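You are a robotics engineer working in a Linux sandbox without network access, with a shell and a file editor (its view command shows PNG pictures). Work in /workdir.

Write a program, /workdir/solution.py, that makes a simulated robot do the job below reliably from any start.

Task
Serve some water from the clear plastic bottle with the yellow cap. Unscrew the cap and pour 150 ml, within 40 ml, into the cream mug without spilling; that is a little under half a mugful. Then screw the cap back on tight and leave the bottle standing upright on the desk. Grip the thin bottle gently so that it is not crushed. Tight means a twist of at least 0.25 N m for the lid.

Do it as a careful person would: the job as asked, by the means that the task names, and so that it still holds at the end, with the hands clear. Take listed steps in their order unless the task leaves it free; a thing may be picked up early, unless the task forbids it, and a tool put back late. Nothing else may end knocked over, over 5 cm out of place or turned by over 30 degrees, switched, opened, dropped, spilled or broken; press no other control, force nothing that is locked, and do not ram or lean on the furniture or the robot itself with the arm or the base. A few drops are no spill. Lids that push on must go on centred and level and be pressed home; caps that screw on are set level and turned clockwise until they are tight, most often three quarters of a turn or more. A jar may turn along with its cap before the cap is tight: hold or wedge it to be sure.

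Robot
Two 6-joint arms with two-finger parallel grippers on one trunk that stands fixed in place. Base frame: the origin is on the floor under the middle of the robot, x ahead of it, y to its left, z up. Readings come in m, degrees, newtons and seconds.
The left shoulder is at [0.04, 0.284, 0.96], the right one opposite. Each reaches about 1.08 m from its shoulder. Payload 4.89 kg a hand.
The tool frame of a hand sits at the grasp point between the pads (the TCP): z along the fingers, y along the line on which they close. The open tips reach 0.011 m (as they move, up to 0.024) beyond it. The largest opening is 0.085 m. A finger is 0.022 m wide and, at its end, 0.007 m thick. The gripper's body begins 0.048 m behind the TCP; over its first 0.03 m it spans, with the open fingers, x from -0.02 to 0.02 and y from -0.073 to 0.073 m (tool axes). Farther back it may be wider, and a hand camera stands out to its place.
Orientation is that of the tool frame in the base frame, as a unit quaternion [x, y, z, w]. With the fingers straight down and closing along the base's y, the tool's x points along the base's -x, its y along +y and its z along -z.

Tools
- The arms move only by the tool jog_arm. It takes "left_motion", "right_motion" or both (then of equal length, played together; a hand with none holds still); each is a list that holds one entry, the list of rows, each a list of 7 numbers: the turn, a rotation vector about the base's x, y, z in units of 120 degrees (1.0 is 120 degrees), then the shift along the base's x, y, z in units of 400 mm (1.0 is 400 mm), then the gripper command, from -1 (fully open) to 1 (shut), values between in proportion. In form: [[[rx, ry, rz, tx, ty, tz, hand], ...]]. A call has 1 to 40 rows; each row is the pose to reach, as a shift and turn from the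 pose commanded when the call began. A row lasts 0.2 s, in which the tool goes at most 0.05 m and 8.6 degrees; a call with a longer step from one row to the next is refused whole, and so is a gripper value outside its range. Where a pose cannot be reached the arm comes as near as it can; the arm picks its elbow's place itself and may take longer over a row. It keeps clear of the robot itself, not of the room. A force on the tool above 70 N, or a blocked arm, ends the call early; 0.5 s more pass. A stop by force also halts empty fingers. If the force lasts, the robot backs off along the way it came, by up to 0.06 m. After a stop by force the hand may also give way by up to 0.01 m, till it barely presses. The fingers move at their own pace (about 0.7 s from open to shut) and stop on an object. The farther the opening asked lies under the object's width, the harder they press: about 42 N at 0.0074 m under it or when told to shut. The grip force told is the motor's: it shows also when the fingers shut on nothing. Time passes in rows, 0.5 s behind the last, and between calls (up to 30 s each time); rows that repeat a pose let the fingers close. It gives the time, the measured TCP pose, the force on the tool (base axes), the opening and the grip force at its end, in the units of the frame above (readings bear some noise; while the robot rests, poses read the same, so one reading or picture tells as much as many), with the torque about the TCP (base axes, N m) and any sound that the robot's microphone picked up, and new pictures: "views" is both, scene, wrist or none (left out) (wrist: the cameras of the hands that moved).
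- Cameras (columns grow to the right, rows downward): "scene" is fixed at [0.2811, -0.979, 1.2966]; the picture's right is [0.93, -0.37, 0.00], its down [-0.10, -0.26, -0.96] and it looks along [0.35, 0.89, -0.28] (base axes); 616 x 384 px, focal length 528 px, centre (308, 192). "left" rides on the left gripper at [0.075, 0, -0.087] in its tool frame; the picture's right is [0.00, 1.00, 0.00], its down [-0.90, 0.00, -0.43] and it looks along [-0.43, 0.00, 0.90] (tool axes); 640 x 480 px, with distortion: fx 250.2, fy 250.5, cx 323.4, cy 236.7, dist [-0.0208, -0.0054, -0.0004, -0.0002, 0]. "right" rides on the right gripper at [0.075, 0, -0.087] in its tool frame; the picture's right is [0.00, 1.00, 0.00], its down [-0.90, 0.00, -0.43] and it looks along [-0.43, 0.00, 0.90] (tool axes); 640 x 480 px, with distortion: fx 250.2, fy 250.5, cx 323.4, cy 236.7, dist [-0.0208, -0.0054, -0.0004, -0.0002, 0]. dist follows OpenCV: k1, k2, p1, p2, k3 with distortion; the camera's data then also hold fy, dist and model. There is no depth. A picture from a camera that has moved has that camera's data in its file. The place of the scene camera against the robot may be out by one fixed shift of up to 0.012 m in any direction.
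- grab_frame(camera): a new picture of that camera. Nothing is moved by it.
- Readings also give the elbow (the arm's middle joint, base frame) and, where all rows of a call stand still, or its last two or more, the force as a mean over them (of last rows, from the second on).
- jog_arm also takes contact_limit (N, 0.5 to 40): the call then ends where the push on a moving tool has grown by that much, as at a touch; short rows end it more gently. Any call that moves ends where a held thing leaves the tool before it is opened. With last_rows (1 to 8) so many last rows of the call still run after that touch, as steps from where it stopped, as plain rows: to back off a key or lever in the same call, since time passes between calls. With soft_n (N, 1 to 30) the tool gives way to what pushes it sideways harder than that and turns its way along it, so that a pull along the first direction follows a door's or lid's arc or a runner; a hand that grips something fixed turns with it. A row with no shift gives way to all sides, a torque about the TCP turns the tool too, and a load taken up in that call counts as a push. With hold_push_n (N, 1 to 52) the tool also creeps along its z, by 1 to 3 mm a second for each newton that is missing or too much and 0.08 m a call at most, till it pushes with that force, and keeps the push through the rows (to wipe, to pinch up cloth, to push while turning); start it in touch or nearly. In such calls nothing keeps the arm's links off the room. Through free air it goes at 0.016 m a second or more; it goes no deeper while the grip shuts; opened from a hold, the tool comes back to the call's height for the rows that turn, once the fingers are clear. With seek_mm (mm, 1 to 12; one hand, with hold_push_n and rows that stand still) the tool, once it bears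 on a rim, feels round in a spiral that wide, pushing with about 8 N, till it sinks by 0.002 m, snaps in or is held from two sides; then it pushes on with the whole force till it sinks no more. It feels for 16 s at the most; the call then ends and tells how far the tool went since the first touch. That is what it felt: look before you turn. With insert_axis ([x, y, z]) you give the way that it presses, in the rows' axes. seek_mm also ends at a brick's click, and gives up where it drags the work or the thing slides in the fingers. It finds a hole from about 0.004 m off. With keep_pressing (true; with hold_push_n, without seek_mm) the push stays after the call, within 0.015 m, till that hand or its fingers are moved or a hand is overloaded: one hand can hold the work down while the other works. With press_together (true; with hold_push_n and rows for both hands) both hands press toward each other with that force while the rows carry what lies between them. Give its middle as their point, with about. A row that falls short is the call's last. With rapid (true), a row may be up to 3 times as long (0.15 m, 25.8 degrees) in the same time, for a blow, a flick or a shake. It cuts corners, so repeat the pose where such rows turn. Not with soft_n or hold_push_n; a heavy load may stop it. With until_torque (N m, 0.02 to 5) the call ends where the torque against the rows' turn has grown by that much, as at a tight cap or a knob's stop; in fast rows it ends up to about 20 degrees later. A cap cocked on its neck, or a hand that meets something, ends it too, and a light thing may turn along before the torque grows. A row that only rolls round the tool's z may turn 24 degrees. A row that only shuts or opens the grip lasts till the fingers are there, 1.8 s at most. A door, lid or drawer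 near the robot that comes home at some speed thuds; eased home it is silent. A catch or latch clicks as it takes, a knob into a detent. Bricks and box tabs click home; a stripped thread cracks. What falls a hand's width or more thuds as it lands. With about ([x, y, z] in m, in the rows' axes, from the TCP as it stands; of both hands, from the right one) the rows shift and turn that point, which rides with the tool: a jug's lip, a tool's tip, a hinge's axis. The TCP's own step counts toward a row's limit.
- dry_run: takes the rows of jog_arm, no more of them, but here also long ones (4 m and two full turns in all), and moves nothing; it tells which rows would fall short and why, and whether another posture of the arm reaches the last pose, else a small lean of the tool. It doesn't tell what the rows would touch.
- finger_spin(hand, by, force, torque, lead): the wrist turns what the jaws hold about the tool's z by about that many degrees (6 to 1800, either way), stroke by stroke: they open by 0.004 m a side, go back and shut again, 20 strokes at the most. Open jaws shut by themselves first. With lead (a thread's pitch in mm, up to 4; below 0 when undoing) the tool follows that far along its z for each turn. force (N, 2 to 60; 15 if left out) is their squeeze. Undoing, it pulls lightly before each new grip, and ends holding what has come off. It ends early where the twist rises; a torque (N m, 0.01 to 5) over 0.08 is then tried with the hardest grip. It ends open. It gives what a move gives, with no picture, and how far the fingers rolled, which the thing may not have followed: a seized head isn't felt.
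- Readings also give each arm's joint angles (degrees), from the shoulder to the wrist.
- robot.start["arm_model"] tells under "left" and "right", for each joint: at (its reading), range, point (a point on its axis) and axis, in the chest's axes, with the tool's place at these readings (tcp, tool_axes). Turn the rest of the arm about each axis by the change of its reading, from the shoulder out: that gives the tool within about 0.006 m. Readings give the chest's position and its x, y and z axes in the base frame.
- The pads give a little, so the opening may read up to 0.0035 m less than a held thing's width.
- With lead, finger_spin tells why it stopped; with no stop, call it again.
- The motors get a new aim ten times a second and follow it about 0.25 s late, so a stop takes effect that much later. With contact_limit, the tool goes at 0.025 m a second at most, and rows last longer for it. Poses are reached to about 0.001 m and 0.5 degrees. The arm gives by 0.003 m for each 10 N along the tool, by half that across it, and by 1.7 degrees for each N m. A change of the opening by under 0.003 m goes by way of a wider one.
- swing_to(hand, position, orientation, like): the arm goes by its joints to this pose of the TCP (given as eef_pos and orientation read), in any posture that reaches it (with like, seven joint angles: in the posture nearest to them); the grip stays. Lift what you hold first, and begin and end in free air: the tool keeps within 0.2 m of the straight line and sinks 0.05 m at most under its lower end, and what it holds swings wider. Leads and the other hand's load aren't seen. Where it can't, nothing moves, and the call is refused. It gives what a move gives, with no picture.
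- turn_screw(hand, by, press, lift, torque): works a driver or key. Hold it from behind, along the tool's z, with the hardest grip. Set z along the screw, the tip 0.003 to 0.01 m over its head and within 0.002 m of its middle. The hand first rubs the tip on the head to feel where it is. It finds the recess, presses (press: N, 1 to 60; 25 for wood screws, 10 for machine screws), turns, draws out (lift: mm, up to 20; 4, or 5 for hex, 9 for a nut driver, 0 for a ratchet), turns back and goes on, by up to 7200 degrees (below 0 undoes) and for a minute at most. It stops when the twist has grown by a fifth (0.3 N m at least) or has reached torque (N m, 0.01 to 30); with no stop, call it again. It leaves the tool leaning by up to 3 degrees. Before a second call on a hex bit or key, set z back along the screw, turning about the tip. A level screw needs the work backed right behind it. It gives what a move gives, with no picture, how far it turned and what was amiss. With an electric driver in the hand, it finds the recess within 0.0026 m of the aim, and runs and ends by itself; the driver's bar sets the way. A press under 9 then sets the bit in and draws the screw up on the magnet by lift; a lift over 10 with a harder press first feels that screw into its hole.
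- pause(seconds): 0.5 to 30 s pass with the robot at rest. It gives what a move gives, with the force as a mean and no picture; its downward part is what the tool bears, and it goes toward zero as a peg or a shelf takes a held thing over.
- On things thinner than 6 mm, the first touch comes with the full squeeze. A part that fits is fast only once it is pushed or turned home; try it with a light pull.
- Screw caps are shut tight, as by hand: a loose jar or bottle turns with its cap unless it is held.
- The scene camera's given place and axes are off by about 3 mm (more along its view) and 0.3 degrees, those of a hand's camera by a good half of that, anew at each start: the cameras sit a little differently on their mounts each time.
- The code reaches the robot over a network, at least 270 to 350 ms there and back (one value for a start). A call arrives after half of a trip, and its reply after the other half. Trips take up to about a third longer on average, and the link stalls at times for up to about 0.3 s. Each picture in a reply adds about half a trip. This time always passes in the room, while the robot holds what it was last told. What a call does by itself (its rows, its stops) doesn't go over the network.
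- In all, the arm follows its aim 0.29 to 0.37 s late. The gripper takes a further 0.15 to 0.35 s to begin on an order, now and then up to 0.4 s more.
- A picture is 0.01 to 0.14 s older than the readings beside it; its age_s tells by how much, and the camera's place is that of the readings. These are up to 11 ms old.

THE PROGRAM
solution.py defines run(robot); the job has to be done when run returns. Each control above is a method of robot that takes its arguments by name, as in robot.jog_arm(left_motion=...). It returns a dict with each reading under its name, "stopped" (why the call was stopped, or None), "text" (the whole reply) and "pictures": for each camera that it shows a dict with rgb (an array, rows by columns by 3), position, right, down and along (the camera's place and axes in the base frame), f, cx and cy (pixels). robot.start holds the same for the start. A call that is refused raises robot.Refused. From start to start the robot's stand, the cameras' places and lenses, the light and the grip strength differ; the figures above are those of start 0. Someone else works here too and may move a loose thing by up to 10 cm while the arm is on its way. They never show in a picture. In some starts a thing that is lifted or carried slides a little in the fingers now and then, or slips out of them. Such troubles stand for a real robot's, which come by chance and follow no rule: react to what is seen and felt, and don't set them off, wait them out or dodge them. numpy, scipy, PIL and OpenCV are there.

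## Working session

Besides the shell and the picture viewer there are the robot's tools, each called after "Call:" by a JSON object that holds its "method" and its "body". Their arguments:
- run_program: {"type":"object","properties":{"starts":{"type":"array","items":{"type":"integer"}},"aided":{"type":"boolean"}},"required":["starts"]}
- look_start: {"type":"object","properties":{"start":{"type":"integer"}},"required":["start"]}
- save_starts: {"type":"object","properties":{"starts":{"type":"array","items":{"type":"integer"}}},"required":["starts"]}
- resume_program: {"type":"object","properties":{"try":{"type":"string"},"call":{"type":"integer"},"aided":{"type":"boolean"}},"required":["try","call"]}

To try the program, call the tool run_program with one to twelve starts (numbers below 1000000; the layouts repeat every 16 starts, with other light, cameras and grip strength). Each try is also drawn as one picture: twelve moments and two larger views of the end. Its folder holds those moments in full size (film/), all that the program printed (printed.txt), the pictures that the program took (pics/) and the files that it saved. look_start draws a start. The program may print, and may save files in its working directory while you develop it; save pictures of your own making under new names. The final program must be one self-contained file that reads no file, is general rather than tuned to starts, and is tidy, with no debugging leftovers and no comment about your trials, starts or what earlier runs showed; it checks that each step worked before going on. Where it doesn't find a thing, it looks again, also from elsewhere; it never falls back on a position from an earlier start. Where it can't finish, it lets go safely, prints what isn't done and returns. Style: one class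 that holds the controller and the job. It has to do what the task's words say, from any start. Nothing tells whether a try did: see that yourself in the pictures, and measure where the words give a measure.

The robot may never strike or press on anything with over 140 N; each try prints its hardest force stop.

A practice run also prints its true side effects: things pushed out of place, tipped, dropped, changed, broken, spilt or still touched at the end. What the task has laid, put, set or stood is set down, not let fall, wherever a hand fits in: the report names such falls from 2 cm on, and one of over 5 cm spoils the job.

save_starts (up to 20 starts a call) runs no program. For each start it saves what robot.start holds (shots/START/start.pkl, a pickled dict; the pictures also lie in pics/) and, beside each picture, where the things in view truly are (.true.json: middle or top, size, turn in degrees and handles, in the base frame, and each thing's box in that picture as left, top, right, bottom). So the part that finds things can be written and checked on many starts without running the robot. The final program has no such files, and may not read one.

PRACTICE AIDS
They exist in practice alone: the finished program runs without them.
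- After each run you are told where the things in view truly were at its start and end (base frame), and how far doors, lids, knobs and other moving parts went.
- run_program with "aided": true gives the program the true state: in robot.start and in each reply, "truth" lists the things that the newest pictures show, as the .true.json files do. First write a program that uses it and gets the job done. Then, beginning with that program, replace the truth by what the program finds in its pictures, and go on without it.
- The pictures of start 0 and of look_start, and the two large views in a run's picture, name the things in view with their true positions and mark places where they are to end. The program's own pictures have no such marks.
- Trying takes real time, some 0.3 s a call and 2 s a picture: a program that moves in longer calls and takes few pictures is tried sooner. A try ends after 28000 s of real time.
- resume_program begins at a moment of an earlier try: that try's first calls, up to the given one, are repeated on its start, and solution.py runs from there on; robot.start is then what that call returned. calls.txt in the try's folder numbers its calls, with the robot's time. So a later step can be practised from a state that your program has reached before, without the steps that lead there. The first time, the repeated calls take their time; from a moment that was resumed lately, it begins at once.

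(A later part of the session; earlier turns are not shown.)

```bash
cd /workdir; sed -n 1,560p solution.py
```

```text
"""Serve 150 ml of water from the bottle with the yellow cap into the cream mug.

The right hand holds the bottle from the side and weighs what it pours. The left
hand works the cap from above, and its camera watches the desk.
"""
import cv2
import numpy as np
from scipy.optimize import least_squares
from scipy.spatial.transform import Rotation

X, Y, UP = np.eye(3)


class WaterServer:
    """The controller and the job. Lengths are in m, angles in degrees."""

    # The bottle, as heights over its foot.
    RING_HEIGHT, LIP_HEIGHT, CAP_HEIGHT = 0.2003, 0.213, 0.2105
    LIP_RADIUS = 0.0108
    GRIP_HEIGHT, HIGHEST_GRIP, CARRY_HEIGHT = 0.113, 0.125, 0.03
    THREAD_PITCH, THREAD_RISE = 0.0037, 0.003
    CAP_DEPTH = 0.013           # how far beyond the left TCP the cap is gripped

    # Round things as circles: radius, height over the thing's middle, and
    # whether only the half toward the camera can be seen.
    CAP = ((0.0154, -0.0063, False), (0.0154, 0.0048, False), (0.0144, 0.0063, False))
    RING = ((0.0153, -0.0016, True), (0.0153, 0.0006, True), (0.0145, 0.0016, True))
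    CAP_ON_RING = ((0.0153, -0.0113, True),) + CAP
    NECK = ((RING, 0), (CAP_ON_RING, CAP_HEIGHT - RING_HEIGHT))
    MUG = ((0.037, -0.0475, False), (0.039, 0.0475, False))
    MUG_HEIGHT, MUG_REACH = 0.095, 0.077

    # The weight (N) that the bottle keeps at a tilt, and the way of its lip.
    KEPT_WEIGHT = (2.0, 3.0, 3.45, 3.75, 4.05, 4.35, 4.6, 4.9, 5.3)
    KEPT_TILT = (88.0, 84.2, 82.2, 80.0, 78.0, 75.5, 72.0, 68.0, 60.0)
    LIP_TILTS = (0, 30, 45, 60, 66, 72, 82, 90)
    LIP_RISE = (0.245, 0.26, 0.225, 0.182, 0.163, 0.145, 0.125, 0.12)
    LIP_BACK = (0.13, 0.075, 0.05, 0.006, 0, 0, 0, 0)

    POUR_AZIMUTH, DRY_TILT, ML_PER_DEGREE = 55.0, 55.0, 26.0

    SERVING_ML, SERVING_TOLERANCE_ML, NEWTON_PER_ML = 150, 40, 0.00981
    GENTLE_FORCE, FIRMEST_FORCE = 15.0, 22.0
    TIGHT_TORQUE, ENOUGH_TORQUE = 0.39, 0.33
    FULL_OPENING, CAP_OPENING, FINGERTIP = 0.085, 0.048, 0.021
    WRIST_LIMIT, TURNING_YAW = 168.0, 90
    LEFT_BASE, LEFT_REACH = np.array([0.04, 0.417, 0.0]), 0.78
    SIDE_POSTURE = (10, 30, 0, 110, 50, -70, 0)

    ANGLES = np.linspace(0, 2 * np.pi, 48, endpoint=False)
    DIRECTIONS = np.c_[np.cos(ANGLES), np.sin(ANGLES)]

    def __init__(self, robot):
        self.robot = robot
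        self.state = dict(robot.start)
        self.white = {name: self.white_point(picture["rgb"])
                      for name, picture in robot.start["pictures"].items()}
        self.opening = {"left": self.FULL_OPENING, "right": self.FULL_OPENING}
        self.desk = None            # height of the desk
        self.foot = None            # where the bottle stands, or last stood
        self.mug = None             # the middle of the mug's foot
        self.azimuth = None         # the way that the right fingers point
        self.ring = None            # the neck ring, in the right tool's frame
        self.pivot = None           # the bottle's axis between the right pads
        self.cap = UP * self.CAP_DEPTH  # the held cap, in the left tool's frame
        self.ring_bias = np.zeros(3)    # the right camera's error in seeing the ring
        self.cap_bias = np.zeros(3)     # the left camera's error in seeing the cap
        self.ring_to_cap = None     # how high the tight cap's middle is over the ring
        self.tight_gap = None       # the gap that shows under the tight cap
        self.hold_width = 0.059
        self.hold_force = self.GENTLE_FORCE
        self.bottle_lifted = False
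        self.tilt = 0.0
        self.desk_view = None
        self.full_weight = None
        self.left_to_do = ["unscrew the cap", "pour the water", "screw the cap back on",
                           "leave the bottle standing"]

    # ------------------------------------------------------------ geometry

    @staticmethod
    def unit(vector):
        return vector / np.linalg.norm(vector)

    @staticmethod
    def flat(vector):
        return np.array([vector[0], vector[1], 0.0])

    @staticmethod
    def turn(axis, angle):
        return Rotation.from_rotvec(axis * angle, degrees=True).as_matrix()

    @staticmethod
    def turn_between(start, end):
        """The least rotation that takes one direction to another."""
        return Rotation.align_vectors([end], [start])[0].as_matrix()

    @classmethod
    def circles(cls, middle, *radii):
        spokes = np.pad(cls.DIRECTIONS, ((0, 0), (0, 1)))
        return middle + np.vstack([spokes * radius for radius in radii])

    @classmethod
    def sideways(cls, azimuth, tilt=0.0):
        """Level fingers, camera on top, rolled to their left by the tilt."""
        return cls.turn(UP, azimuth) @ np.c_[UP, -Y, X] @ cls.turn(UP, -tilt)

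    @classmethod
    def downward(cls, yaw=0.0, lean=0.0):
        """Fingers down, leaning away from the camera's side by the lean."""
        return cls.turn(UP, yaw) @ cls.turn(Y, -lean) @ np.diag([-1.0, 1.0, -1.0])

    # -------------------------------------------------------------- motion

    def call(self, control, **arguments):
        reply = getattr(self.robot, control)(**arguments)
        self.state.update(reply)
        return reply

    def pose(self, hand):
        return (np.array(self.state[hand + "_eef_pos"]),
                Rotation.from_quat(self.state[hand + "_orientation"]).as_matrix())

    def in_tool(self, hand, point):
        position, rotation = self.pose(hand)
        return rotation.T @ (point - position)

    def in_room(self, hand, point):
        position, rotation = self.pose(hand)
        return position + rotation @ point

    def jog(self, hand, steps, **options):
        """Play (turn, shift) rows; return why the call was stopped, if it was."""
        grip = 1 - 2 * self.opening[hand] / self.FULL_OPENING
        rows = [np.r_[turn / 120, shift / 0.4, grip].tolist() for turn, shift in steps]
        return self.call("jog_arm", **{hand + "_motion": [rows]}, **options)["stopped"]

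    def shift(self, hand, by=0 * UP, turn=0 * UP, step=0.03, angle=7.0, rest=0, **options):
        count = np.ceil(max(np.linalg.norm(by) / step, np.linalg.norm(turn) / angle, 1))
        count = int(min(count, 40 - rest))
        parts = [min(row / count, 1) for row in range(1, count + rest + 1)]
        return self.jog(hand, [(turn * part, by * part) for part in parts], **options)

    def way_to(self, hand, position, rotation):
        now, facing = self.pose(hand)
        return Rotation.from_matrix(rotation @ facing.T).as_rotvec(degrees=True), position - now

    def move(self, hand, position, rotation=None, **options):
        """Go straight to a pose, and check that an unstopped move got there."""
        rotation = self.pose(hand)[1] if rotation is None else rotation
        for _ in range(2):
            turn, by = self.way_to(hand, position, rotation)
            stopped = self.shift(hand, by, turn, **options)
            turn, by = self.way_to(hand, position, rotation)
            if stopped or (np.linalg.norm(by) < 0.004 and np.linalg.norm(turn) < 2.5):
                return stopped
        raise RuntimeError(f"the {hand} hand can't reach {position.round(3)}")

    def set_opening(self, hand, width):
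        self.opening[hand] = width
        self.shift(hand, rest=2)

    def wrist(self):
        return self.state["left_joint angles"][-1]

    def roll_left(self, wrist_angle):
        self.shift("left", turn=UP * (wrist_angle - self.wrist()), angle=16)

    def load(self, hand, seconds=1.0):
        """The weight that a hand bears (N)."""
        return -self.call("pause", seconds=seconds)[hand + "_mean force"][2]

    # -------------------------------------------------------------- vision

    @staticmethod
    def white_point(rgb):
        """The colour of the bright, plain surfaces: the camera's colour cast."""
        pixels = rgb[::4, ::4].reshape(-1, 3).astype(np.float32)
        brightness = pixels.min(axis=1)
        low, high = np.percentile(brightness, (72, 92))
        return np.median(pixels[(brightness >= low) & (brightness <= high)], axis=0)

    def develop(self, camera, picture):
        """Add maps of brightness, lack of blue and excess of red to a picture."""
        rgb = picture["rgb"].astype(np.float32) / self.white[camera]
        red, green, blue = cv2.split(cv2.GaussianBlur(rgb, (0, 0), 0.7))
        level = (red + green) / 2 + 1e-3
        return dict(picture, camera=camera, rgb=rgb, level=level, warmth=1 - blue / level,
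                    redness=(red - green) / level, position=np.array(picture["position"]),
                    axes=np.array([picture[key] for key in ("right", "down", "along")]))

    def look(self, camera):
        return self.develop(camera, self.call("grab_frame", camera=camera)["pictures"][camera])

    @staticmethod
    def project(view, points):
        local = (points - view["position"]) @ view["axes"].T
        x, y = local[:, :2].T / np.maximum(local[:, 2], 1e-3)
        k1, k2, p1, p2, k3 = view.get("dist", (0,) * 5)
        square = np.minimum(x * x + y * y, 4.0)
        gain = 1 + square * (k1 + square * (k2 + square * k3))
        u = x * gain + 2 * p1 * x * y + p2 * (square + 2 * x * x)
        v = y * gain + 2 * p2 * x * y + p1 * (square + 2 * y * y)
        return np.c_[view["cx"] + view["f"] * u, view["cy"] + view.get("fy", view["f"]) * v]

    def sample(self, view, image, points):
        """The values of a map of the picture at points of the room."""
        u, v = self.project(view, np.array(points)).astype(np.float32).T[:, None]
        return cv2.remap(image, u, v, cv2.INTER_LINEAR, borderMode=cv2.BORDER_REPLICATE)[0]

    @staticmethod
    def yellow(view):
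        """Scores that pass 1 on the cap's plastic: as it is, and paled by glare."""
        level, warmth, redness = view["level"], view["warmth"], view["redness"]
        coloured = np.minimum((0.6 - redness) / 0.2, level * warmth / 0.17)
        glaring = np.clip((level - 1) / 0.3, 0, 1)
        return [np.minimum(coloured, np.minimum(warmth / least, redness / least_red))
                for least, least_red in ((0.42, 0.115), (0.22, 0.115 - 0.07 * glaring))]

    @staticmethod
    def cream(view):
        """Scores that pass 1 on the mug's glaze."""
        warmth, redness = (cv2.GaussianBlur(view[key], (0, 0), 1) for key in ("warmth", "redness"))
        hue = np.minimum((redness + 0.03) / 0.03, (0.16 - redness) / 0.05)
        pale = np.minimum(hue, np.minimum((0.5 - warmth) / 0.1, view["level"] / 0.3))
        return [np.minimum(pale, warmth / least) for least in (0.08, 0.105)]

    @staticmethod
    def outlines(score, thinnest):
        """Outlines of the blobs in a score map, without parts thinner than so many pixels."""
        zoom = 2
        mask = (cv2.resize(score, None, fx=zoom, fy=zoom) > 1).astype(np.uint8)
        blobs = cv2.findContours(mask, cv2.RETR_EXTERNAL, cv2.CHAIN_APPROX_NONE)[0]
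        cv2.drawContours(mask, [blob for blob in blobs if len(blob) < 2500], -1, 1, cv2.FILLED)
        radius = max(1.0, thinnest * zoom / 2)
        core = (cv2.distanceTransform(mask, cv2.DIST_L2, 5) > radius).astype(np.uint8)
        mask &= cv2.distanceTransform(1 - core, cv2.DIST_L2, 5) <= radius + 1
        blobs = cv2.findContours(mask, cv2.RETR_EXTERNAL, cv2.CHAIN_APPROX_NONE)[0]
        return [(blob[:, 0] + 0.5) / zoom - 0.5 for blob in blobs if len(blob) > 25 * zoom]

    def edge_offsets(self, view, tips):
        """How far outside each of an outline's tips the colour is half changed (pixels)."""
        offsets = np.linspace(-2.0, 2.5, 19)
        spots = (tips[:, None] + self.DIRECTIONS[:, None] * offsets[:, None]).astype(np.float32)
        colours = cv2.remap(view["rgb"], spots[..., 0], spots[..., 1], cv2.INTER_LINEAR)
        colours -= 0.8 * colours.mean(axis=2, keepdims=True)
        colours -= colours[:, -2:].mean(axis=1, keepdims=True)
        inside = colours[:, :2].mean(axis=1, keepdims=True)
        share = (colours * inside).sum(axis=2) / ((inside * inside).sum(axis=2) + 1e-6)
        return offsets[0] + np.clip(share, 0, 1).mean(axis=1) * np.ptp(offsets)

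    def silhouette(self, view, shape, middle, axis):
        """How far a round thing reaches in the picture, in each direction."""
        toward = view["position"] - middle
        toward = self.unit(toward - axis * (toward @ axis))
        spokes = self.DIRECTIONS @ np.array([toward, np.cross(axis, toward)])
        front = spokes[self.DIRECTIONS[:, 0] > -0.01]
        points = np.vstack([middle + axis * height + radius * (front if half else spokes)
                            for radius, height, half in shape])
        return (self.project(view, points) @ self.DIRECTIONS.T).max(axis=0)

    def fit(self, view, outline, shape, axis, usable=True, height=None):
        """Place a round thing so that it fills an outline; give its middle and the misfit."""
        reach = outline @ self.DIRECTIONS.T
        tips = outline[reach.argmax(axis=0)]
        corner = np.array(view["level"].shape[::-1]) - 2
        usable = usable & np.all((tips > 1) & (tips < corner), axis=1)
        if usable.sum() < 18:
            return None, np.inf
        reach = reach.max(axis=0) + self.edge_offsets(view, tips)
        size = np.ptp(outline, axis=0).max()
        ray = np.r_[(outline.mean(axis=0) - (view["cx"], view["cy"])) / view["f"], 1] @ view["axes"]
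        depth = view["f"] * 2.3 * shape[0][0] / size
        guess = view["position"] + ray * depth

        def misses(middle):
            miss = (self.silhouette(view, shape, middle, axis) - reach)[usable]
            return miss if height is None else np.r_[miss, [(middle[2] - height) * 300] * 40]

        if height is not None and ray[2] < -0.05:
            guess = view["position"] + ray * (height - view["position"][2]) / ray[2]
        result = least_squares(misses, guess, loss="cauchy", f_scale=0.5 + 0.005 * size,
                               x_scale=0.01, xtol=1e-5, ftol=1e-4, max_nfev=30)
        return result.x, np.percentile(np.abs(result.fun[:usable.sum()]), 62) / (size + 25)

    def matches(self, view, scores, shapes, accept, axis=UP, thinnest=1.5, worst=0.02, **options):
        """The misfit and the place of each acceptable blob. Shapes come with the
        height of their middle over the point that is wanted."""
        for score in scores:
            for outline in self.outlines(score, thinnest):
                for shape, offset in shapes:
                    middle, misfit = self.fit(view, outline, shape, axis, **options)
                    if misfit < worst and accept(middle - axis * offset):
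                        yield misfit, middle - axis * offset

    def find(self, *arguments, **options):
        """The place of the best match, or None."""
        found = self.matches(*arguments, **options)
        return min(found, key=lambda match: match[0], default=(None, None))[1]

    def fuse(self, sightings):
        """Join (view, point) pairs; a view tells the bearing better than the range."""
        total, weighted = np.zeros((3, 3)), np.zeros(3)
        for view, point in sightings:
            distance = np.linalg.norm(point - view["position"])
            along = np.outer(*[(point - view["position"]) / distance] * 2)
            across = 0.009 if view["camera"] == "scene" else 0.001 + 0.003 * distance
            depth = across + distance ** 2 / (view["f"] * 0.032)
            weight = (np.eye(3) - along) / across ** 2 + along / depth ** 2
            total, weighted = total + weight, weighted + weight @ point
        return np.linalg.solve(total, weighted)

    def sight_cap(self, view, near=None, within=0.17):
        """The cap on the standing bottle, as a list of one sighting or of none."""
        def accept(point):
            if near is None:
                return 0.4 < point[0] < 1.15 and abs(point[1]) < 0.6 and 0.8 < point[2] < 1.15
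            ray = self.unit(near - view["position"])
            slack = 0.15 * np.linalg.norm(near - view["position"])
            off = point - near
            off -= ray * np.clip(off @ ray, -slack, slack)
            return np.linalg.norm(off) < within and abs(off[2]) < 0.03

        point = self.find(view, self.yellow(view), ((self.CAP_ON_RING, 0), (self.CAP, 0)), accept)
        return [] if point is None else [(view, point)]

    def sight_mug(self, view):
        """The middle of the mug's foot, or None."""
        def accept(point):
            near = self.foot if self.mug is None else self.mug
            return abs(point[2] - self.desk) < 0.006 and np.linalg.norm(point - near) < 0.45

        middle = self.desk + self.MUG_HEIGHT / 2
        thinnest = 0.022 * view["f"] / max(view["position"][2] - middle, 0.2)
        foot = self.find(view, self.cream(view), ((self.MUG, self.MUG_HEIGHT / 2),), accept,
                         thinnest=thinnest, worst=0.025, height=middle)
        return None if foot is None else self.flat(foot) + UP * self.desk

    def sight_ring(self):
        """The neck ring of the bottle between the right fingers, in the tool's frame."""
        view, rotation = self.look("right"), self.pose("right")[1]
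        axis, ring = X, None

        def accept(point):
            return np.linalg.norm(self.in_tool("right", point) - 0.07 * X) < 0.075

        for _ in range(2):
            point = self.find(view, self.yellow(view), self.NECK, accept, rotation @ axis, 6)
            if point is None:
                break
            ring = self.in_tool("right", point) - self.ring_bias
            if self.pivot is None:
                break
            axis = self.unit(ring - self.pivot)
        return ring

    def sight_held_cap(self, shape):
        """The cap between the left fingers, in the tool's frame."""
        view = self.look("left")

        def accept(point):
            return np.linalg.norm(self.in_tool("left", point) - 0.01 * UP) < 0.03

        axis = -self.pose("left")[1][:, 2]
        point = self.find(view, self.yellow(view), ((shape, 0),), accept, axis,
                          thinnest=10, usable=np.abs(self.DIRECTIONS[:, 1]) > 0.55)
        return None if point is None else self.in_tool("left", point)

    def sight_fallen_cap(self, view):
        """A cap on the desk: its middle and, if it is on its edge, the bearing of its axis."""
        def accept(point):
            return (0 < point[2] - self.desk < 0.02
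                    and np.linalg.norm(self.flat(point) - self.LEFT_BASE) < self.LEFT_REACH + 0.15)

        scores, found = self.yellow(view), []
        for bearing in (None, *range(0, 180, 15)):
            axis, height = (UP, 0.0063) if bearing is None else (self.turn(UP, bearing) @ X, 0.0154)
            found += [(misfit, point, bearing) for misfit, point in self.matches(
                view, scores, ((self.CAP, 0),), accept, axis, height=self.desk + height)]
        return min(found, key=lambda match: match[0], default=(None,) * 3)[1:]

    def shows_top(self, view, cap):
        """Whether a level cap's upper face is plain yellow, with no dark or clear hollow."""
        face = cap + UP * 0.0063
        rim, wall = (self.sample(view, view["level"], self.circles(face, radius))
                     for radius in (0.0138, 0.011))
        warmth = self.sample(view, view["warmth"], self.circles(face, 0.005))
        return np.median(warmth) > 0.22 and np.percentile(wall, 35) > 0.8 * np.median(rim)

    def cap_gap(self):
        """How far over the ring's middle the cap's lower edge is seen."""
        view = self.look("right")
        heights = np.arange(0, 0.013, 0.0002)
        front = self.ring + self.ring_bias - UP * 0.0153
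        spots = [self.in_room("right", front + X * height) for height in heights]
        bare = self.sample(view, cv2.blur(self.yellow(view)[0], (15, 1)), spots) < 1
        return heights[bare].max() if bare.any() else 0.0

    # ------------------------------------------------------ finding things

    def watch(self, point):
        """Put the left hand where its camera overlooks a point at the cap's height."""
        position = point + (-0.14, 0.11, 0.19)
        position[0] = min(position[0], 0.72)
        self.move("left", position, self.downward(lean=25), step=0.045)

    def survey(self):
        """Find the bottle, the desk's height and the mug."""
        first = [sighting for name in ("scene", "right", "left") for sighting
                 in self.sight_cap(self.develop(name, self.robot.start["pictures"][name]))]
        height = self.pose("left")[0][2] - 0.17
        sweep = [(None, np.array([x, y, height])) for x in (0.8, 0.68) for y in (0.2, 0.0, -0.1)]
        for earlier, guess in first + sweep:
            self.watch(guess)
            view = self.look("left")
            seen = self.sight_cap(view, None if earlier is None else guess)
            if seen:
                seen += self.sight_cap(self.look("scene"), seen[0][1], within=0.035)
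                self.note_bottle(self.fuse(seen))
                self.desk_view = dict(view, bottle=self.foot)
                self.find_mug(view)
                return
        raise RuntimeError("the bottle is nowhere to be seen")

    def note_bottle(self, cap):
        self.foot = cap - UP * self.CAP_HEIGHT
        self.desk = self.foot[2]

    def find_bottle(self):
        """Look again for the standing bottle, and for the mug beside it."""
        cap = self.foot + UP * self.CAP_HEIGHT
        left_view = self.look("left")
        seen = self.sight_cap(self.look("right"), cap) + self.sight_cap(left_view, cap)
        if len(seen) < 2:
            seen += self.sight_cap(self.look("scene"), cap)
        if not seen:
            self.survey()
            return
        self.note_bottle(self.fuse(seen))
        self.note_mug(left_view)

    def note_mug(self, view):
        """Update the mug's place from a picture; tell whether it shows there."""
        mug = self.sight_mug(view)
        self.mug = self.mug if mug is None else mug
        return mug is not None

    def find_mug(self, view=None):
        """Look for the mug with the left camera, also from other places."""
        home = self.pose("left")[0]
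        for aside in ((0, 0, 0), (0.04, 0.03, 0.05), (-0.07, 0.06, 0.06), (0, 0.14, 0.06)):
            if any(aside):
                self.move("left", home + aside)
                view = None
            if self.note_mug(view or self.look("left")):
                return
        raise RuntimeError("the mug is nowhere to be seen")

    def bare_spot(self, view, near, fits):
        """The nearest fitting place round which a picture shows plain desk, or just the bottle."""
        grid = np.arange(-0.3, 0.301, 0.01)
        for offset in sorted(((x, y, 0.0) for x in grid for y in grid), key=np.linalg.norm):
            if fits(near + offset):
                spots = self.circles(near + offset, 0.02, 0.045, 0.07)
                level, warmth = (self.sample(view, view[key], spots) for key in ("level", "warmth"))
                bottle = np.linalg.norm(spots - view.get("bottle", self.foot), axis=1) < 0.06
                if np.mean((level > 0.65) & (np.abs(warmth) < 0.1) | bottle) > 0.85:
                    return near + offset
        raise RuntimeError("there is no fitting free place on the desk")

    def clearance(self, foot, azimuth):
        """The gap from the mug to a standing bottle and to the right hand round it."""
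        _, across, ahead = self.sideways(azimuth).T @ (self.mug - foot)
        bottle = np.hypot(across, ahead) - 0.032 - self.MUG_REACH
        fingers = np.hypot(max(abs(across) - 0.073, 0), max(ahead - 0.02, 0)) - 0.04
        body = np.hypot(max(abs(across) - 0.045, 0), max(ahead + 0.078, 0)) - self.MUG_REACH
        return min(bottle, fingers, body)

    # ---------------------------------------------------------- the bottle

    def take_bottle(self):
        """Come up to the bottle in steps, looking after each, and grip it."""
        standoffs, stage = (0.17, 0.11, 0.065, 0.0), 0
        for attempt in range(16):
            if stage == 0:
                self.azimuth = max((35, 50, 65),
                                   key=lambda way: min(self.clearance(self.foot, way), 0.02))
            rotation = self.sideways(self.azimuth)
            ahead = rotation[:, 2]
            target = self.foot + UP * self.GRIP_HEIGHT - ahead * standoffs[stage]
            if attempt == 0:
                self.call("swing_to", hand="right", position=(target + UP * 0.14).tolist(),
                          orientation=Rotation.from_matrix(rotation).as_quat().tolist(),
                          like=list(self.SIDE_POSTURE))
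                self.find_bottle()
                continue
            self.move("right", target, rotation, step=0.02)
            if stage == len(standoffs) - 1:
                ring = self.sight_ring()
                if ring is not None and abs(ring[1]) < 0.008 and abs(ring[2]) < 0.015:
                    self.ring_bias = self.ring_bias + UP * ring[2] * 0.75
                    self.grip_bottle()
                    return
            before = self.foot
            self.find_bottle()
            moved = np.linalg.norm(self.foot - before)
            if moved > 0.012 or stage == len(standoffs) - 1:
                gap = self.in_tool("right", self.foot)[2]
                self.shift("right", -ahead * max(standoffs[0] - gap, 0), step=0.02)
                stage = 0
            elif moved < 0.005:
                stage += 1
        raise RuntimeError("the right hand can't line up with the bottle")

    def squeeze(self):
        """Close the right fingers on the standing bottle no harder than is needed."""
        for _ in range(5):
            self.set_opening("right", self.hold_width)
            excess = self.state["right_grasp_force"] - self.hold_force
            if -1.5 < excess < 3:
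                break
            self.hold_width += np.clip(excess / 4200, -0.0012, 0.002)
            self.hold_width = max(self.hold_width, self.state["right_width"] - 0.005, 0.0553)
        if self.state["right_grasp_force"] < 8:
            raise RuntimeError("the right fingers have no hold on the bottle")

    def squeeze_harder(self):
        if self.hold_force >= self.FIRMEST_FORCE:
            raise RuntimeError("the bottle turns with its cap even in the firmest safe grip")
        self.hold_force = min(self.hold_force + 3.5, self.FIRMEST_FORCE)
        self.squeeze()

    def grip_bottle(self):
        """Grip the bottle that stands between the open fingers, and note how it sits."""
        self.set_opening("right", 0.068)
        self.squeeze()
        self.pivot = None
        self.track_bottle()
        self.pivot = self.ring * (0, 1, 1)
        self.foot = self.flat(self.in_room("right", self.pivot)) + UP * self.desk

    def track_bottle(self):
        """See how the bottle sits in the hand now; it may slide or swing in the fingers."""
        for _ in range(2):
            ring = self.sight_ring()
            if ring is not None:
                self.ring = ring
                return
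        raise RuntimeError("the bottle is not to be seen in the right hand")

    def bottle_axis(self):
        return self.unit(self.ring - self.pivot)

    def uprightness(self):
        """The cosine of the held bottle's tilt."""
        return min((self.pose("right")[1] @ self.bottle_axis())[2], 1.0)

    def on_bottle(self, height):
        """The point of the bottle's axis at this height over its foot, in the tool's frame."""
        return self.ring + self.bottle_axis() * (height - self.RING_HEIGHT)
```

```bash
cd /workdir; sed -n 560,1100p solution.py
```

```text
        return self.ring + self.bottle_axis() * (height - self.RING_HEIGHT)

    def hand_pose(self, point, height, frame):
        """The right tool's pose that lays the bottle along the frame's x, through a point."""
        rotation = frame @ self.turn_between(self.bottle_axis(), X)
        return point - rotation @ self.on_bottle(height), rotation

    def sits_well(self):
        grip_height = self.RING_HEIGHT - np.linalg.norm(self.ring - self.pivot)
        return (grip_height < self.HIGHEST_GRIP and self.bottle_axis()[0] > 0.98
                and self.state["right_grasp_force"] > 9)

    def carry(self, foot, azimuth):
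        """Carry the upright bottle's foot to a point; after a slip, stand it and grip anew."""
        for _ in range(8):
            lifting = not self.bottle_lifted
            goal = self.foot + UP * self.CARRY_HEIGHT if lifting else foot
            pose = self.hand_pose(goal, 0, self.sideways(self.azimuth if lifting else azimuth))
            self.bottle_lifted = True
            if lifting:
                stopped = self.move("right", *pose, step=0.005)
            else:
                stopped = self.move("right", *pose, step=0.006, angle=2, contact_limit=2.5)
                self.azimuth = self.azimuth if stopped else azimuth
            self.track_bottle()
            if lifting:
                self.pivot[1] = self.ring[1]    # hanging free, it lies flat between the pads
            if not self.sits_well() or (stopped and self.load("right") < 2.5):
                print("The bottle slid in the fingers; standing it to grip it anew.")
                self.stand_bottle()
            elif not (lifting or stopped):
                return
        raise RuntimeError("the bottle keeps slipping in the fingers")

    def stand_bottle(self):
        """Set the bottle down where it is, let it settle upright, and grip it anew."""
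        frame = self.sideways(self.azimuth)
        foot = self.in_room("right", self.on_bottle(0))
        if not (self.uprightness() > 0.995 and self.load("right") < 1.5):
            above = self.flat(foot) + UP * (self.desk + 0.008)
            self.move("right", *self.hand_pose(above, 0, frame), step=0.005, angle=2)
            self.shift("right", -UP * 0.016, step=0.002, contact_limit=2.5)
            for _ in range(8):
                self.shift("right", -UP * 0.0007, rest=3)
                if self.state["right_mean force"][2] > -1.5:
                    break
            else:
                raise RuntimeError("the desk doesn't take the bottle's weight")
        self.bottle_lifted = False
        self.set_opening("right", 0.07)
        self.set_opening("right", 0.08)
        self.track_bottle()
        self.foot = self.flat(self.in_room("right", self.ring)) + UP * self.desk
        if abs(self.in_room("right", self.ring)[2] - self.desk - self.RING_HEIGHT) > 0.008:
            raise RuntimeError("the bottle doesn't stand upright")
        self.move("right", self.foot + UP * self.GRIP_HEIGHT, frame, step=0.008, angle=3)
        self.grip_bottle()

    def stand_where(self, fits):
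        """Stand the bottle on the nearest fitting free place that is clear of the mug."""
        start = self.foot
        least = min(self.clearance(start, self.azimuth), 0.02) - 0.002
        spot = self.bare_spot(self.desk_view, start, lambda spot: (
            fits(spot) and self.clearance(spot, self.azimuth) > 0.03
            and self.clearance((start + spot) / 2, self.azimuth) > least))
        for part in np.linspace(0, 1, int(np.linalg.norm(spot - start) / 0.07) + 2)[1:]:
            self.carry(start + (spot - start) * part + UP * self.CARRY_HEIGHT, self.azimuth)
        self.stand_bottle()

    def stand_within_reach(self):
        """See that the bottle stands clear of the mug, where the left hand can work its cap."""
        def distance(spot):
            return np.linalg.norm(self.flat(spot) - self.LEFT_BASE)

        if (distance(self.foot) > self.LEFT_REACH + 0.02
                or self.clearance(self.foot, self.azimuth) < 0.01):
            self.stand_where(lambda spot: distance(spot) < self.LEFT_REACH)

    # ------------------------------------------------------------- the cap

    def twist(self):
        """The twist between the hands about the upright; it is positive against tightening."""
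        return (self.state["left_wrist_torque"][2] - self.state["right_wrist_torque"][2]) / 2

    def measure_cap(self):
        """The cap's middle, from above. Two views half a turn apart cancel the camera's error."""
        guess = self.foot + UP * self.CAP_HEIGHT
        self.move("left", guess + UP * 0.07, self.downward())
        points = []
        for wrist_angle in (180 - self.WRIST_LIMIT, -self.WRIST_LIMIT):
            self.roll_left(wrist_angle)
            points += [self.fuse([sighting]) for sighting
                       in self.sight_cap(self.look("left"), guess, within=0.012)]
        if len(points) < 2:
            points.append(guess)
        return self.flat(np.mean(points, axis=0)) + UP * guess[2]

    def level_left(self):
        """The left tool's present orientation, set exactly upright."""
        rotation = self.pose("left")[1]
        return self.turn_between(rotation[:, 2], -UP) @ rotation

    def grip_cap(self, cap):
        self.move("left", cap + UP * self.CAP_DEPTH, self.level_left(), step=0.01)
        self.move("left", cap + UP * self.CAP_DEPTH, self.level_left())
        self.set_opening("left", 0.0)
        if not self.holds_cap():
            raise RuntimeError("the left fingers missed the cap")

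    def holds_cap(self):
        return self.opening["left"] == 0 and 0.027 < self.state["left_width"] < 0.036

    def regrip_cap(self, cap, wrist_angle):
        self.set_opening("left", self.CAP_OPENING)
        self.roll_left(wrist_angle)
        self.grip_cap(cap)

    def cap_lifts(self, by):
        """Pull lightly; tell whether the cap comes up."""
        return not self.shift("left", UP * by, step=0.0015, contact_limit=4)

    def unscrew(self):
        cap = self.measure_cap()
        error = (self.ring - self.in_tool("right", cap)) * (0, 1, 1)
        self.ring_bias = self.ring_bias + error
        self.ring, self.pivot = self.ring - error, self.pivot - error
        self.ring_to_cap = cap[2] - self.in_room("right", self.ring)[2]
        self.tight_gap = self.cap_gap()
        self.set_opening("left", self.CAP_OPENING)
        self.grip_cap(cap)
        seen = self.sight_held_cap(self.CAP_ON_RING)
        if seen is not None and np.linalg.norm(seen - self.in_tool("left", cap)) < 0.01:
            self.cap_bias = seen - self.in_tool("left", cap)
        self.take_off_cap(cap)
        self.left_to_do.remove("unscrew the cap")

    def take_off_cap(self, cap):
        for _ in range(4):
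            while self.wrist() < self.WRIST_LIMIT - 35:
                self.shift("left", turn=UP * 33, angle=3, rest=1)
                if abs(self.twist()) < 0.25:
                    break
                self.squeeze_harder()
            angle = self.WRIST_LIMIT - self.wrist()
            self.shift("left", UP * self.THREAD_PITCH * angle / 360, UP * angle, angle=12)
            if self.cap_lifts(0.015):
                self.shift("left", UP * 0.025, step=0.005)
                return
            self.regrip_cap(cap + UP * 0.002, 0)
        raise RuntimeError("the cap doesn't come off")

    def track_cap(self):
        """See how the cap sits in the left fingers, as it may slide; False if it is gone."""
        seen = self.sight_held_cap(self.CAP) if self.holds_cap() else None
        if seen is not None:
            self.cap = (seen - self.cap_bias) * (1, 0, 1)
        return self.holds_cap()

    def parking(self):
        """The place beside the mug where the left hand waits and has the mug in view."""
        return self.mug + (-0.02, 0.17, 0.28)

    def pass_mug(self, position):
        """Take the left hand to a place, past the mug on the robot's side and never over it."""
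        now = self.pose("left")[0]
        height = max(position[2], now[2], self.desk + 0.27)
        if height > now[2] + 0.03:
            self.move("left", self.flat(now) + UP * height)
        if abs(self.wrist()) > 90:
            self.roll_left(20)
        if (now[1] - self.mug[1]) * (position[1] - self.mug[1]) < 0:
            self.move("left", self.flat(self.mug) - X * 0.08 + UP * height, self.downward())
        self.move("left", position, self.downward())

    def park_cap(self):
        """Take the cap out of the bottle's way; if it has fallen or falls, fetch it."""
        for _ in range(5):
            if not self.holds_cap():
                self.fetch_cap()
            self.pass_mug(self.parking())
            if self.holds_cap():
                return
        raise RuntimeError("the cap keeps slipping out of the fingers")

    def tight_cap(self):
        """Where the middle of the cap is when it is tight."""
        return self.in_room("right", self.ring) + UP * self.ring_to_cap

    def cap_rise(self):
        """How far the held cap is over its seat on the start of the thread."""
        return self.in_room("left", self.cap)[2] - self.tight_cap()[2] - self.THREAD_RISE

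    def seat_cap(self):
        """Lower the cap over the neck, and feel round until it has sunk to the thread."""
        seat = self.tight_cap() + UP * self.THREAD_RISE
        self.roll_left(self.WRIST_LIMIT)
        for height in (0.03, 0.022):
            if not self.track_cap():
                return False
            rotation = self.level_left()
            self.move("left", seat + UP * height - rotation @ self.cap, rotation, step=0.005)
        self.shift("left", -UP * 0.028, step=0.002, contact_limit=4)
        for width in (4, 5, 7):
            if self.cap_rise() < 0.0035 or not self.holds_cap():
                break
            self.shift("left", rest=3, hold_push_n=8, seek_mm=width)
        return self.holds_cap()

    def catch_thread(self):
        """Start the cap on its thread; a light pull shows whether it has caught."""
        self.shift("left", turn=-UP * 120, angle=8, hold_push_n=5, until_torque=0.15)
        if self.cap_lifts(0.01):
            self.shift("left", UP * 0.025, step=0.005)
            return False
        return self.holds_cap()

    def tighten(self):
        """Turn the cap until the twist rises, then in small steps; give the twist reached."""
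        twists = []
        for _ in range(45):
            room = self.wrist() + self.WRIST_LIMIT
            if room < 6:
                self.regrip_cap(self.tight_cap() + UP * 0.001, 60)
                twists = []
            elif len(twists) % 4 == 0 and max(twists[-2:], default=0) < 0.08:
                self.shift("left", turn=-UP * min(room, 300), angle=7.6,
                           hold_push_n=4, until_torque=0.12)
                twists = [0.0]
            else:
                self.shift("left", turn=-UP * (4 if twists[-1] < 0.3 else 2.5), angle=2, rest=2)
                twists.append(self.twist())
                if twists[-1] > self.TIGHT_TORQUE:
                    return twists[-1]
                if len(twists) > 5 and 0.1 < twists[-1] < twists[-5] + 0.03:
                    if sorted(twists)[-2] > self.ENOUGH_TORQUE:
                        return max(twists)
                    self.squeeze_harder()
                    twists = [0.0]
        raise RuntimeError("the cap doesn't get tight")

    def screw_on(self):
        for attempt in range(6):
            if attempt > 1 and self.holds_cap():
                self.lay_cap(self.turning_spot())   # to take it up with a fresh, level grip
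            if not self.holds_cap():
                self.park_cap()
            self.stand_within_reach()
            self.pass_mug(self.tight_cap() + UP * 0.06)
            if not (self.seat_cap() and self.catch_thread()):
                continue
            twist = self.tighten()
            self.set_opening("left", self.CAP_OPENING)
            self.shift("left", UP * 0.05, step=0.015)
            self.track_bottle()
            if self.cap_gap() < self.tight_gap + 0.0012:
                print(f"Tightened the cap with {twist:.2f} N m.")
                self.left_to_do.remove("screw the cap back on")
                return
            self.roll_left(-self.WRIST_LIMIT)
            self.grip_cap(self.tight_cap() + UP * 0.002)
            self.take_off_cap(self.tight_cap())
        raise RuntimeError("the cap doesn't go on its thread all the way")

    # -------------------------------------------------------- a fallen cap

    def find_fallen_cap(self):
        """Look from several places; give the cap's middle and, if on its edge, its bearing."""
        here = self.pose("left")[0]
        places = [self.flat(here) + UP * (self.desk + 0.28), self.parking()]
        places += [self.foot + (x, y, 0.3) for x, y in ((0, 0.03), (-0.1, -0.06), (0.07, 0.1))]
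        for place in places + [self.parking() + Y * 0.2, self.mug + (0.1, 0, 0.28)]:
            self.pass_mug(place)
            view = self.look("left")
            cap, bearing = self.sight_fallen_cap(view)
            if cap is not None:
                return cap, bearing
            if np.linalg.norm(self.flat(place - self.foot)) < 0.04:
                for _, cap in self.sight_cap(view, self.tight_cap() + UP * 0.006, within=0.012):
                    if self.shows_top(view, cap):
                        return cap, None
        raise RuntimeError("the cap has fallen and is nowhere to be seen")

    def make_room(self, cap):
        """Move the bottle away if it or the right arm is in the way to a cap on the desk."""
        def gap(foot):
            _, across, ahead = self.sideways(self.azimuth).T @ (cap - foot)
            return np.hypot(min(across, 0), max(ahead, 0))

        if gap(self.foot) < 0.15:
            self.pass_mug(self.parking())
            self.stand_where(lambda foot: gap(foot) > 0.17)

    def mug_in_way(self, view, cap, yaw):
        """The share that the mug takes of the desk under the left hand, were it at the cap."""
        spots = np.array([(x, y, 0) for x in np.arange(-0.028, 0.1, 0.004)
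                          for y in np.arange(-0.064, 0.065, 0.004)
                          if np.hypot(x, y) > 0.024 and (x < 0.026 or abs(y) < 0.025)])
        spots = self.flat(cap) + UP * self.desk + spots @ self.downward(yaw).T
        return np.mean(self.sample(view, self.cream(view)[1], spots) > 1)

    def yaw_to_take(self, view, cap, bearing):
        """The left hand's yaw that keeps it off the mug and, for a cap on edge, spans its rim."""
        def merit(yaw):
            parts = np.array([(0.08, 0, 0), (0, 0.045, 0), (0, -0.045, 0)]) @ self.downward(yaw).T
            gap = np.linalg.norm((cap + parts - self.mug)[:, :2], axis=1).min()
            return (-round(self.mug_in_way(view, cap, yaw), 2), min(gap, 0.11),
                    -abs(yaw - self.TURNING_YAW))

        yaws = range(-150, 141, 10) if bearing is None else (bearing, bearing - 180)
        return max((yaw for yaw in yaws if -165 <= yaw <= 150), key=merit)

    def touch_desk(self, point, yaw, lean):
        """Lower the left fingertips' lowest corner over a point; tell whether it met the desk."""
        rotation = self.downward(yaw, lean)
        corner = rotation @ (0.011 * np.sign(lean), 0, self.FINGERTIP)
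        position = self.flat(point) + UP * self.desk - corner
        self.move("left", position + UP * 0.09, rotation)
        if not self.move("left", position + UP * 0.02, step=0.005, contact_limit=3):
            self.shift("left", -UP * 0.03, step=0.002, contact_limit=3)
        return self.pose("left")[0][2] < position[2] + 0.007

    def lay_cap(self, spot, lean=0):
        if np.linalg.norm(self.flat(self.pose("left")[0] - spot)) > 0.06:
            self.pass_mug(spot + UP * 0.27)
        self.touch_desk(spot, self.TURNING_YAW, lean)
        self.set_opening("left", 0.06)
        self.shift("left", UP * 0.1, step=0.015)

    def turning_spot(self):
        """A free place beside the mug where the left hand has room to lean."""
        self.pass_mug(self.parking())
        return self.bare_spot(self.look("left"), self.mug + (-0.03, 0.26, 0),
                              lambda spot: spot[1] > self.mug[1] + 0.22)

    def take_from_neck(self, cap):
        """Move a cap that lies on the neck, perhaps askew, to the desk, where it settles level."""
        rise = np.clip(cap[2] - self.tight_cap()[2], self.THREAD_RISE, 0.016)
        self.grip_cap(self.flat(cap) + UP * (self.tight_cap()[2] + rise))
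        if self.cap_lifts(0.015):
            self.shift("left", UP * 0.025, step=0.005)
            self.lay_cap(self.turning_spot())

    def fetch_cap(self):
        """Take up the fallen cap. One that isn't top up is turned over in quarter turns."""
        print("The cap is not in the fingers; fetching it.")
        spot, self.cap = None, UP * self.CAP_DEPTH
        for _ in range(12):
            self.set_opening("left", self.CAP_OPENING)
            cap, bearing = self.find_fallen_cap()
            if cap[2] > self.desk + 0.1:
                self.take_from_neck(cap)
                continue
            self.make_room(cap)
            self.pass_mug(self.flat(cap) + UP * (self.desk + 0.27))
            view = self.look("left")
            self.note_mug(view)
            yaw = self.yaw_to_take(view, cap, bearing)
            self.move("left", cap + UP * 0.12, self.downward(yaw))
            view = self.look("left")
            cap, bearing = self.sight_fallen_cap(view)
            yaw = yaw if bearing is None else self.yaw_to_take(view, cap, bearing)
            if cap is None or self.mug_in_way(view, cap, yaw) > 0.005:
                continue
            top_up = bearing is None and self.shows_top(view, cap)
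            to_edge = (bearing is None and not top_up
                       and spot is not None and np.linalg.norm(cap - spot) < 0.04)
            cap = cap - self.pose("left")[1] @ (self.cap_bias * (1, 1, 0))
            if not self.touch_desk(cap, yaw, 32 if to_edge else 0):
                continue
            self.shift("left", UP * 0.003)
            self.set_opening("left", 0.0)
            if not self.holds_cap():
                continue
            self.shift("left", UP * 0.05, step=0.005)
            if top_up:
                return
            spot = self.turning_spot() if spot is None else spot
            self.lay_cap(spot, -58 if to_edge or bearing is not None else 0)
        raise RuntimeError("the fallen cap can't be taken up")

    # ------------------------------------------------------------ the pour

    def pour_pose(self, tilt):
        """The right tool's pose for a tilt: the lip nears the mug's middle as the tilt grows."""
        frame = self.sideways(self.POUR_AZIMUTH, tilt)
        forward = -self.sideways(self.POUR_AZIMUTH)[:, 1]
        slid = self.RING_HEIGHT - np.linalg.norm(self.ring - self.pivot) - self.GRIP_HEIGHT
        rise = np.interp(tilt, self.LIP_TILTS, self.LIP_RISE) + max(slid - 0.005, 0)
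        lip = self.mug + UP * rise - forward * np.interp(tilt, self.LIP_TILTS, self.LIP_BACK)
        return self.hand_pose(lip + frame[:, 1] * self.LIP_RADIUS, self.LIP_HEIGHT, frame)

    def tilt_to(self, tilt, step):
        count = int(np.clip(np.ceil(abs(tilt - self.tilt) / step), 2, 38))
        goals = [self.pour_pose(part) for part in np.linspace(self.tilt, tilt, count + 1)[1:]]
        off_turn, off_by = self.way_to("right", *self.pour_pose(self.tilt))
        steps = []
        for row, goal in enumerate(goals, 1):
            turn, by = self.way_to("right", *goal)
            late = max(1 - row / min(count, 4), 0)
            steps.append((turn - off_turn * late, by - off_by * late))
        stopped = self.jog("right", steps)
        self.tilt = tilt
        if stopped or np.linalg.norm(self.pose("right")[0] - goals[-1][0]) > 0.008:
            self.tilt = np.degrees(np.arccos(self.uprightness()))
            raise RuntimeError("the right hand can't follow the pour")
        self.track_bottle()

    def carry_round_mug(self, foot, azimuth):
        """Carry the bottle to a point on a curve that keeps its distance from the mug."""
        start = self.in_room("right", self.on_bottle(0)) if self.bottle_lifted else self.foot
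        start = self.flat(start) + UP * max(start[2], self.desk + self.CARRY_HEIGHT)
        begin, end, first = self.flat(start - self.mug), self.flat(foot - self.mug), self.azimuth
        for part in np.linspace(0, 1, int(np.linalg.norm(foot - start) / 0.075) + 2)[1:]:
            way = self.unit(self.unit(begin) * (1 - part) + self.unit(end) * part)
            radius = np.interp(part, (0, 1), np.linalg.norm((begin, end), axis=1))
            height = start[2] + (foot[2] - start[2]) * part
            self.carry(self.flat(self.mug) + way * radius + UP * height,
                       first + (azimuth - first) * part)

    def mug_has_moved(self):
        before = self.mug
        self.find_mug()
        return np.linalg.norm(self.mug - before) > 0.012

    def served(self, seconds):
        """The water (ml) that has left the bottle."""
        return (self.full_weight - self.load("right", seconds)) / self.NEWTON_PER_ML

    def tilt_for(self, served):
        weight = self.full_weight - served * self.NEWTON_PER_ML
        return np.interp(weight, self.KEPT_WEIGHT, self.KEPT_TILT)

    def ready_to_pour(self):
        """Bring the bottle to the mug and tilt it short of the flow; False if it must be redone."""
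        position, rotation = self.pour_pose(0)
        self.carry_round_mug(position + rotation @ self.on_bottle(0), self.POUR_AZIMUTH)
        for tilt in (0, 28, self.DRY_TILT):
            if tilt:
                self.tilt_to(tilt, 2.5)
            if not self.sits_well():
                return False
            before = self.mug
            if self.mug_has_moved():
                moved, self.mug = self.mug, before
                self.right_bottle()
                self.mug = moved
                self.move("left", self.parking())
                return False
        return True

    def right_bottle(self):
        if self.tilt > self.DRY_TILT:
            self.tilt_to(self.DRY_TILT, 4)
        if self.tilt > 0:
            self.tilt_to(0, 3.5)

    def pour(self):
        self.park_cap()
        self.find_mug()
        self.hold_force = self.GENTLE_FORCE
        if not -1.5 < self.state["right_grasp_force"] - self.hold_force < 3:
            self.squeeze()
        self.track_bottle()
        home, azimuth, served = self.foot, self.azimuth, 0.0
        for _ in range(6):
            if not self.ready_to_pour():
                self.right_bottle()
                continue
            if self.full_weight is None:
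                self.full_weight = self.load("right", 16)
            self.tilt_to(self.tilt_for(self.SERVING_ML - 30), 1.6)
            for _ in range(8):
                self.call("pause", seconds=2.5)
                served = self.served(6)
                if served > self.SERVING_ML - 15 or not self.sits_well():
                    break
                more = (self.SERVING_ML - served) / self.ML_PER_DEGREE
                self.tilt_to(min(self.tilt + min(more, 2), 90), 1.0)
            self.tilt_to(self.DRY_TILT, 4)
            served = self.served(14)
            self.right_bottle()
            if served > self.SERVING_ML - 25:
                break
        print(f"Poured {served:.0f} ml.")
        if self.clearance(home, azimuth) < 0.005:
            home = self.bare_spot(self.desk_view, home,
                                  lambda spot: self.clearance(spot, azimuth) > 0.03)
        self.carry_round_mug(home + UP * self.CARRY_HEIGHT, azimuth)
        self.stand_bottle()
        if abs(served - self.SERVING_ML) < self.SERVING_TOLERANCE_ML:
            self.left_to_do.remove("pour the water")

    # ------------------------------------------------------------- the job

    def put_bottle_down(self):
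        if self.bottle_lifted:
            self.right_bottle()
            self.stand_bottle()

    def clear_left(self):
        """Lay a loose cap on the desk, and take the left hand up."""
        if self.holds_cap():
            if np.linalg.norm(self.in_room("left", self.cap) - self.tight_cap()) > 0.014:
                self.lay_cap(self.turning_spot())
        if self.opening["left"] == 0:
            self.set_opening("left", self.CAP_OPENING)
        self.shift("left", UP * 0.05, step=0.015)

    def clear_right(self):
        """Draw the right hand back from the bottle, and see that the bottle stands."""
        if self.azimuth is None or (self.bottle_lifted and self.load("right") > 1.5):
            return
        self.set_opening("right", self.FULL_OPENING)
        self.shift("right", -self.pose("right")[1][:, 2] * 0.12, step=0.02)

        def accept(ring):
            return np.linalg.norm(ring - self.foot - UP * self.RING_HEIGHT) < 0.03

        for view in map(self.look, ("right", "left")):
            if self.find(view, self.yellow(view), self.NECK, accept) is not None:
                self.left_to_do.remove("leave the bottle standing")
                return

    def try_steps(self, *steps):
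        try:
            for step in steps:
                step()
        except (RuntimeError, self.robot.Refused) as trouble:
            print(f"Stopping: {trouble}.")

    def run(self):
        self.try_steps(self.survey, self.take_bottle, self.stand_within_reach,
                       self.unscrew, self.pour, self.screw_on)
        for step in (self.put_bottle_down, self.clear_left, self.clear_right):
            self.try_steps(step)
        print("Not done: " + ", ".join(self.left_to_do) + "." if self.left_to_do else "Done.")


def run(robot):
    WaterServer(robot).run()
```

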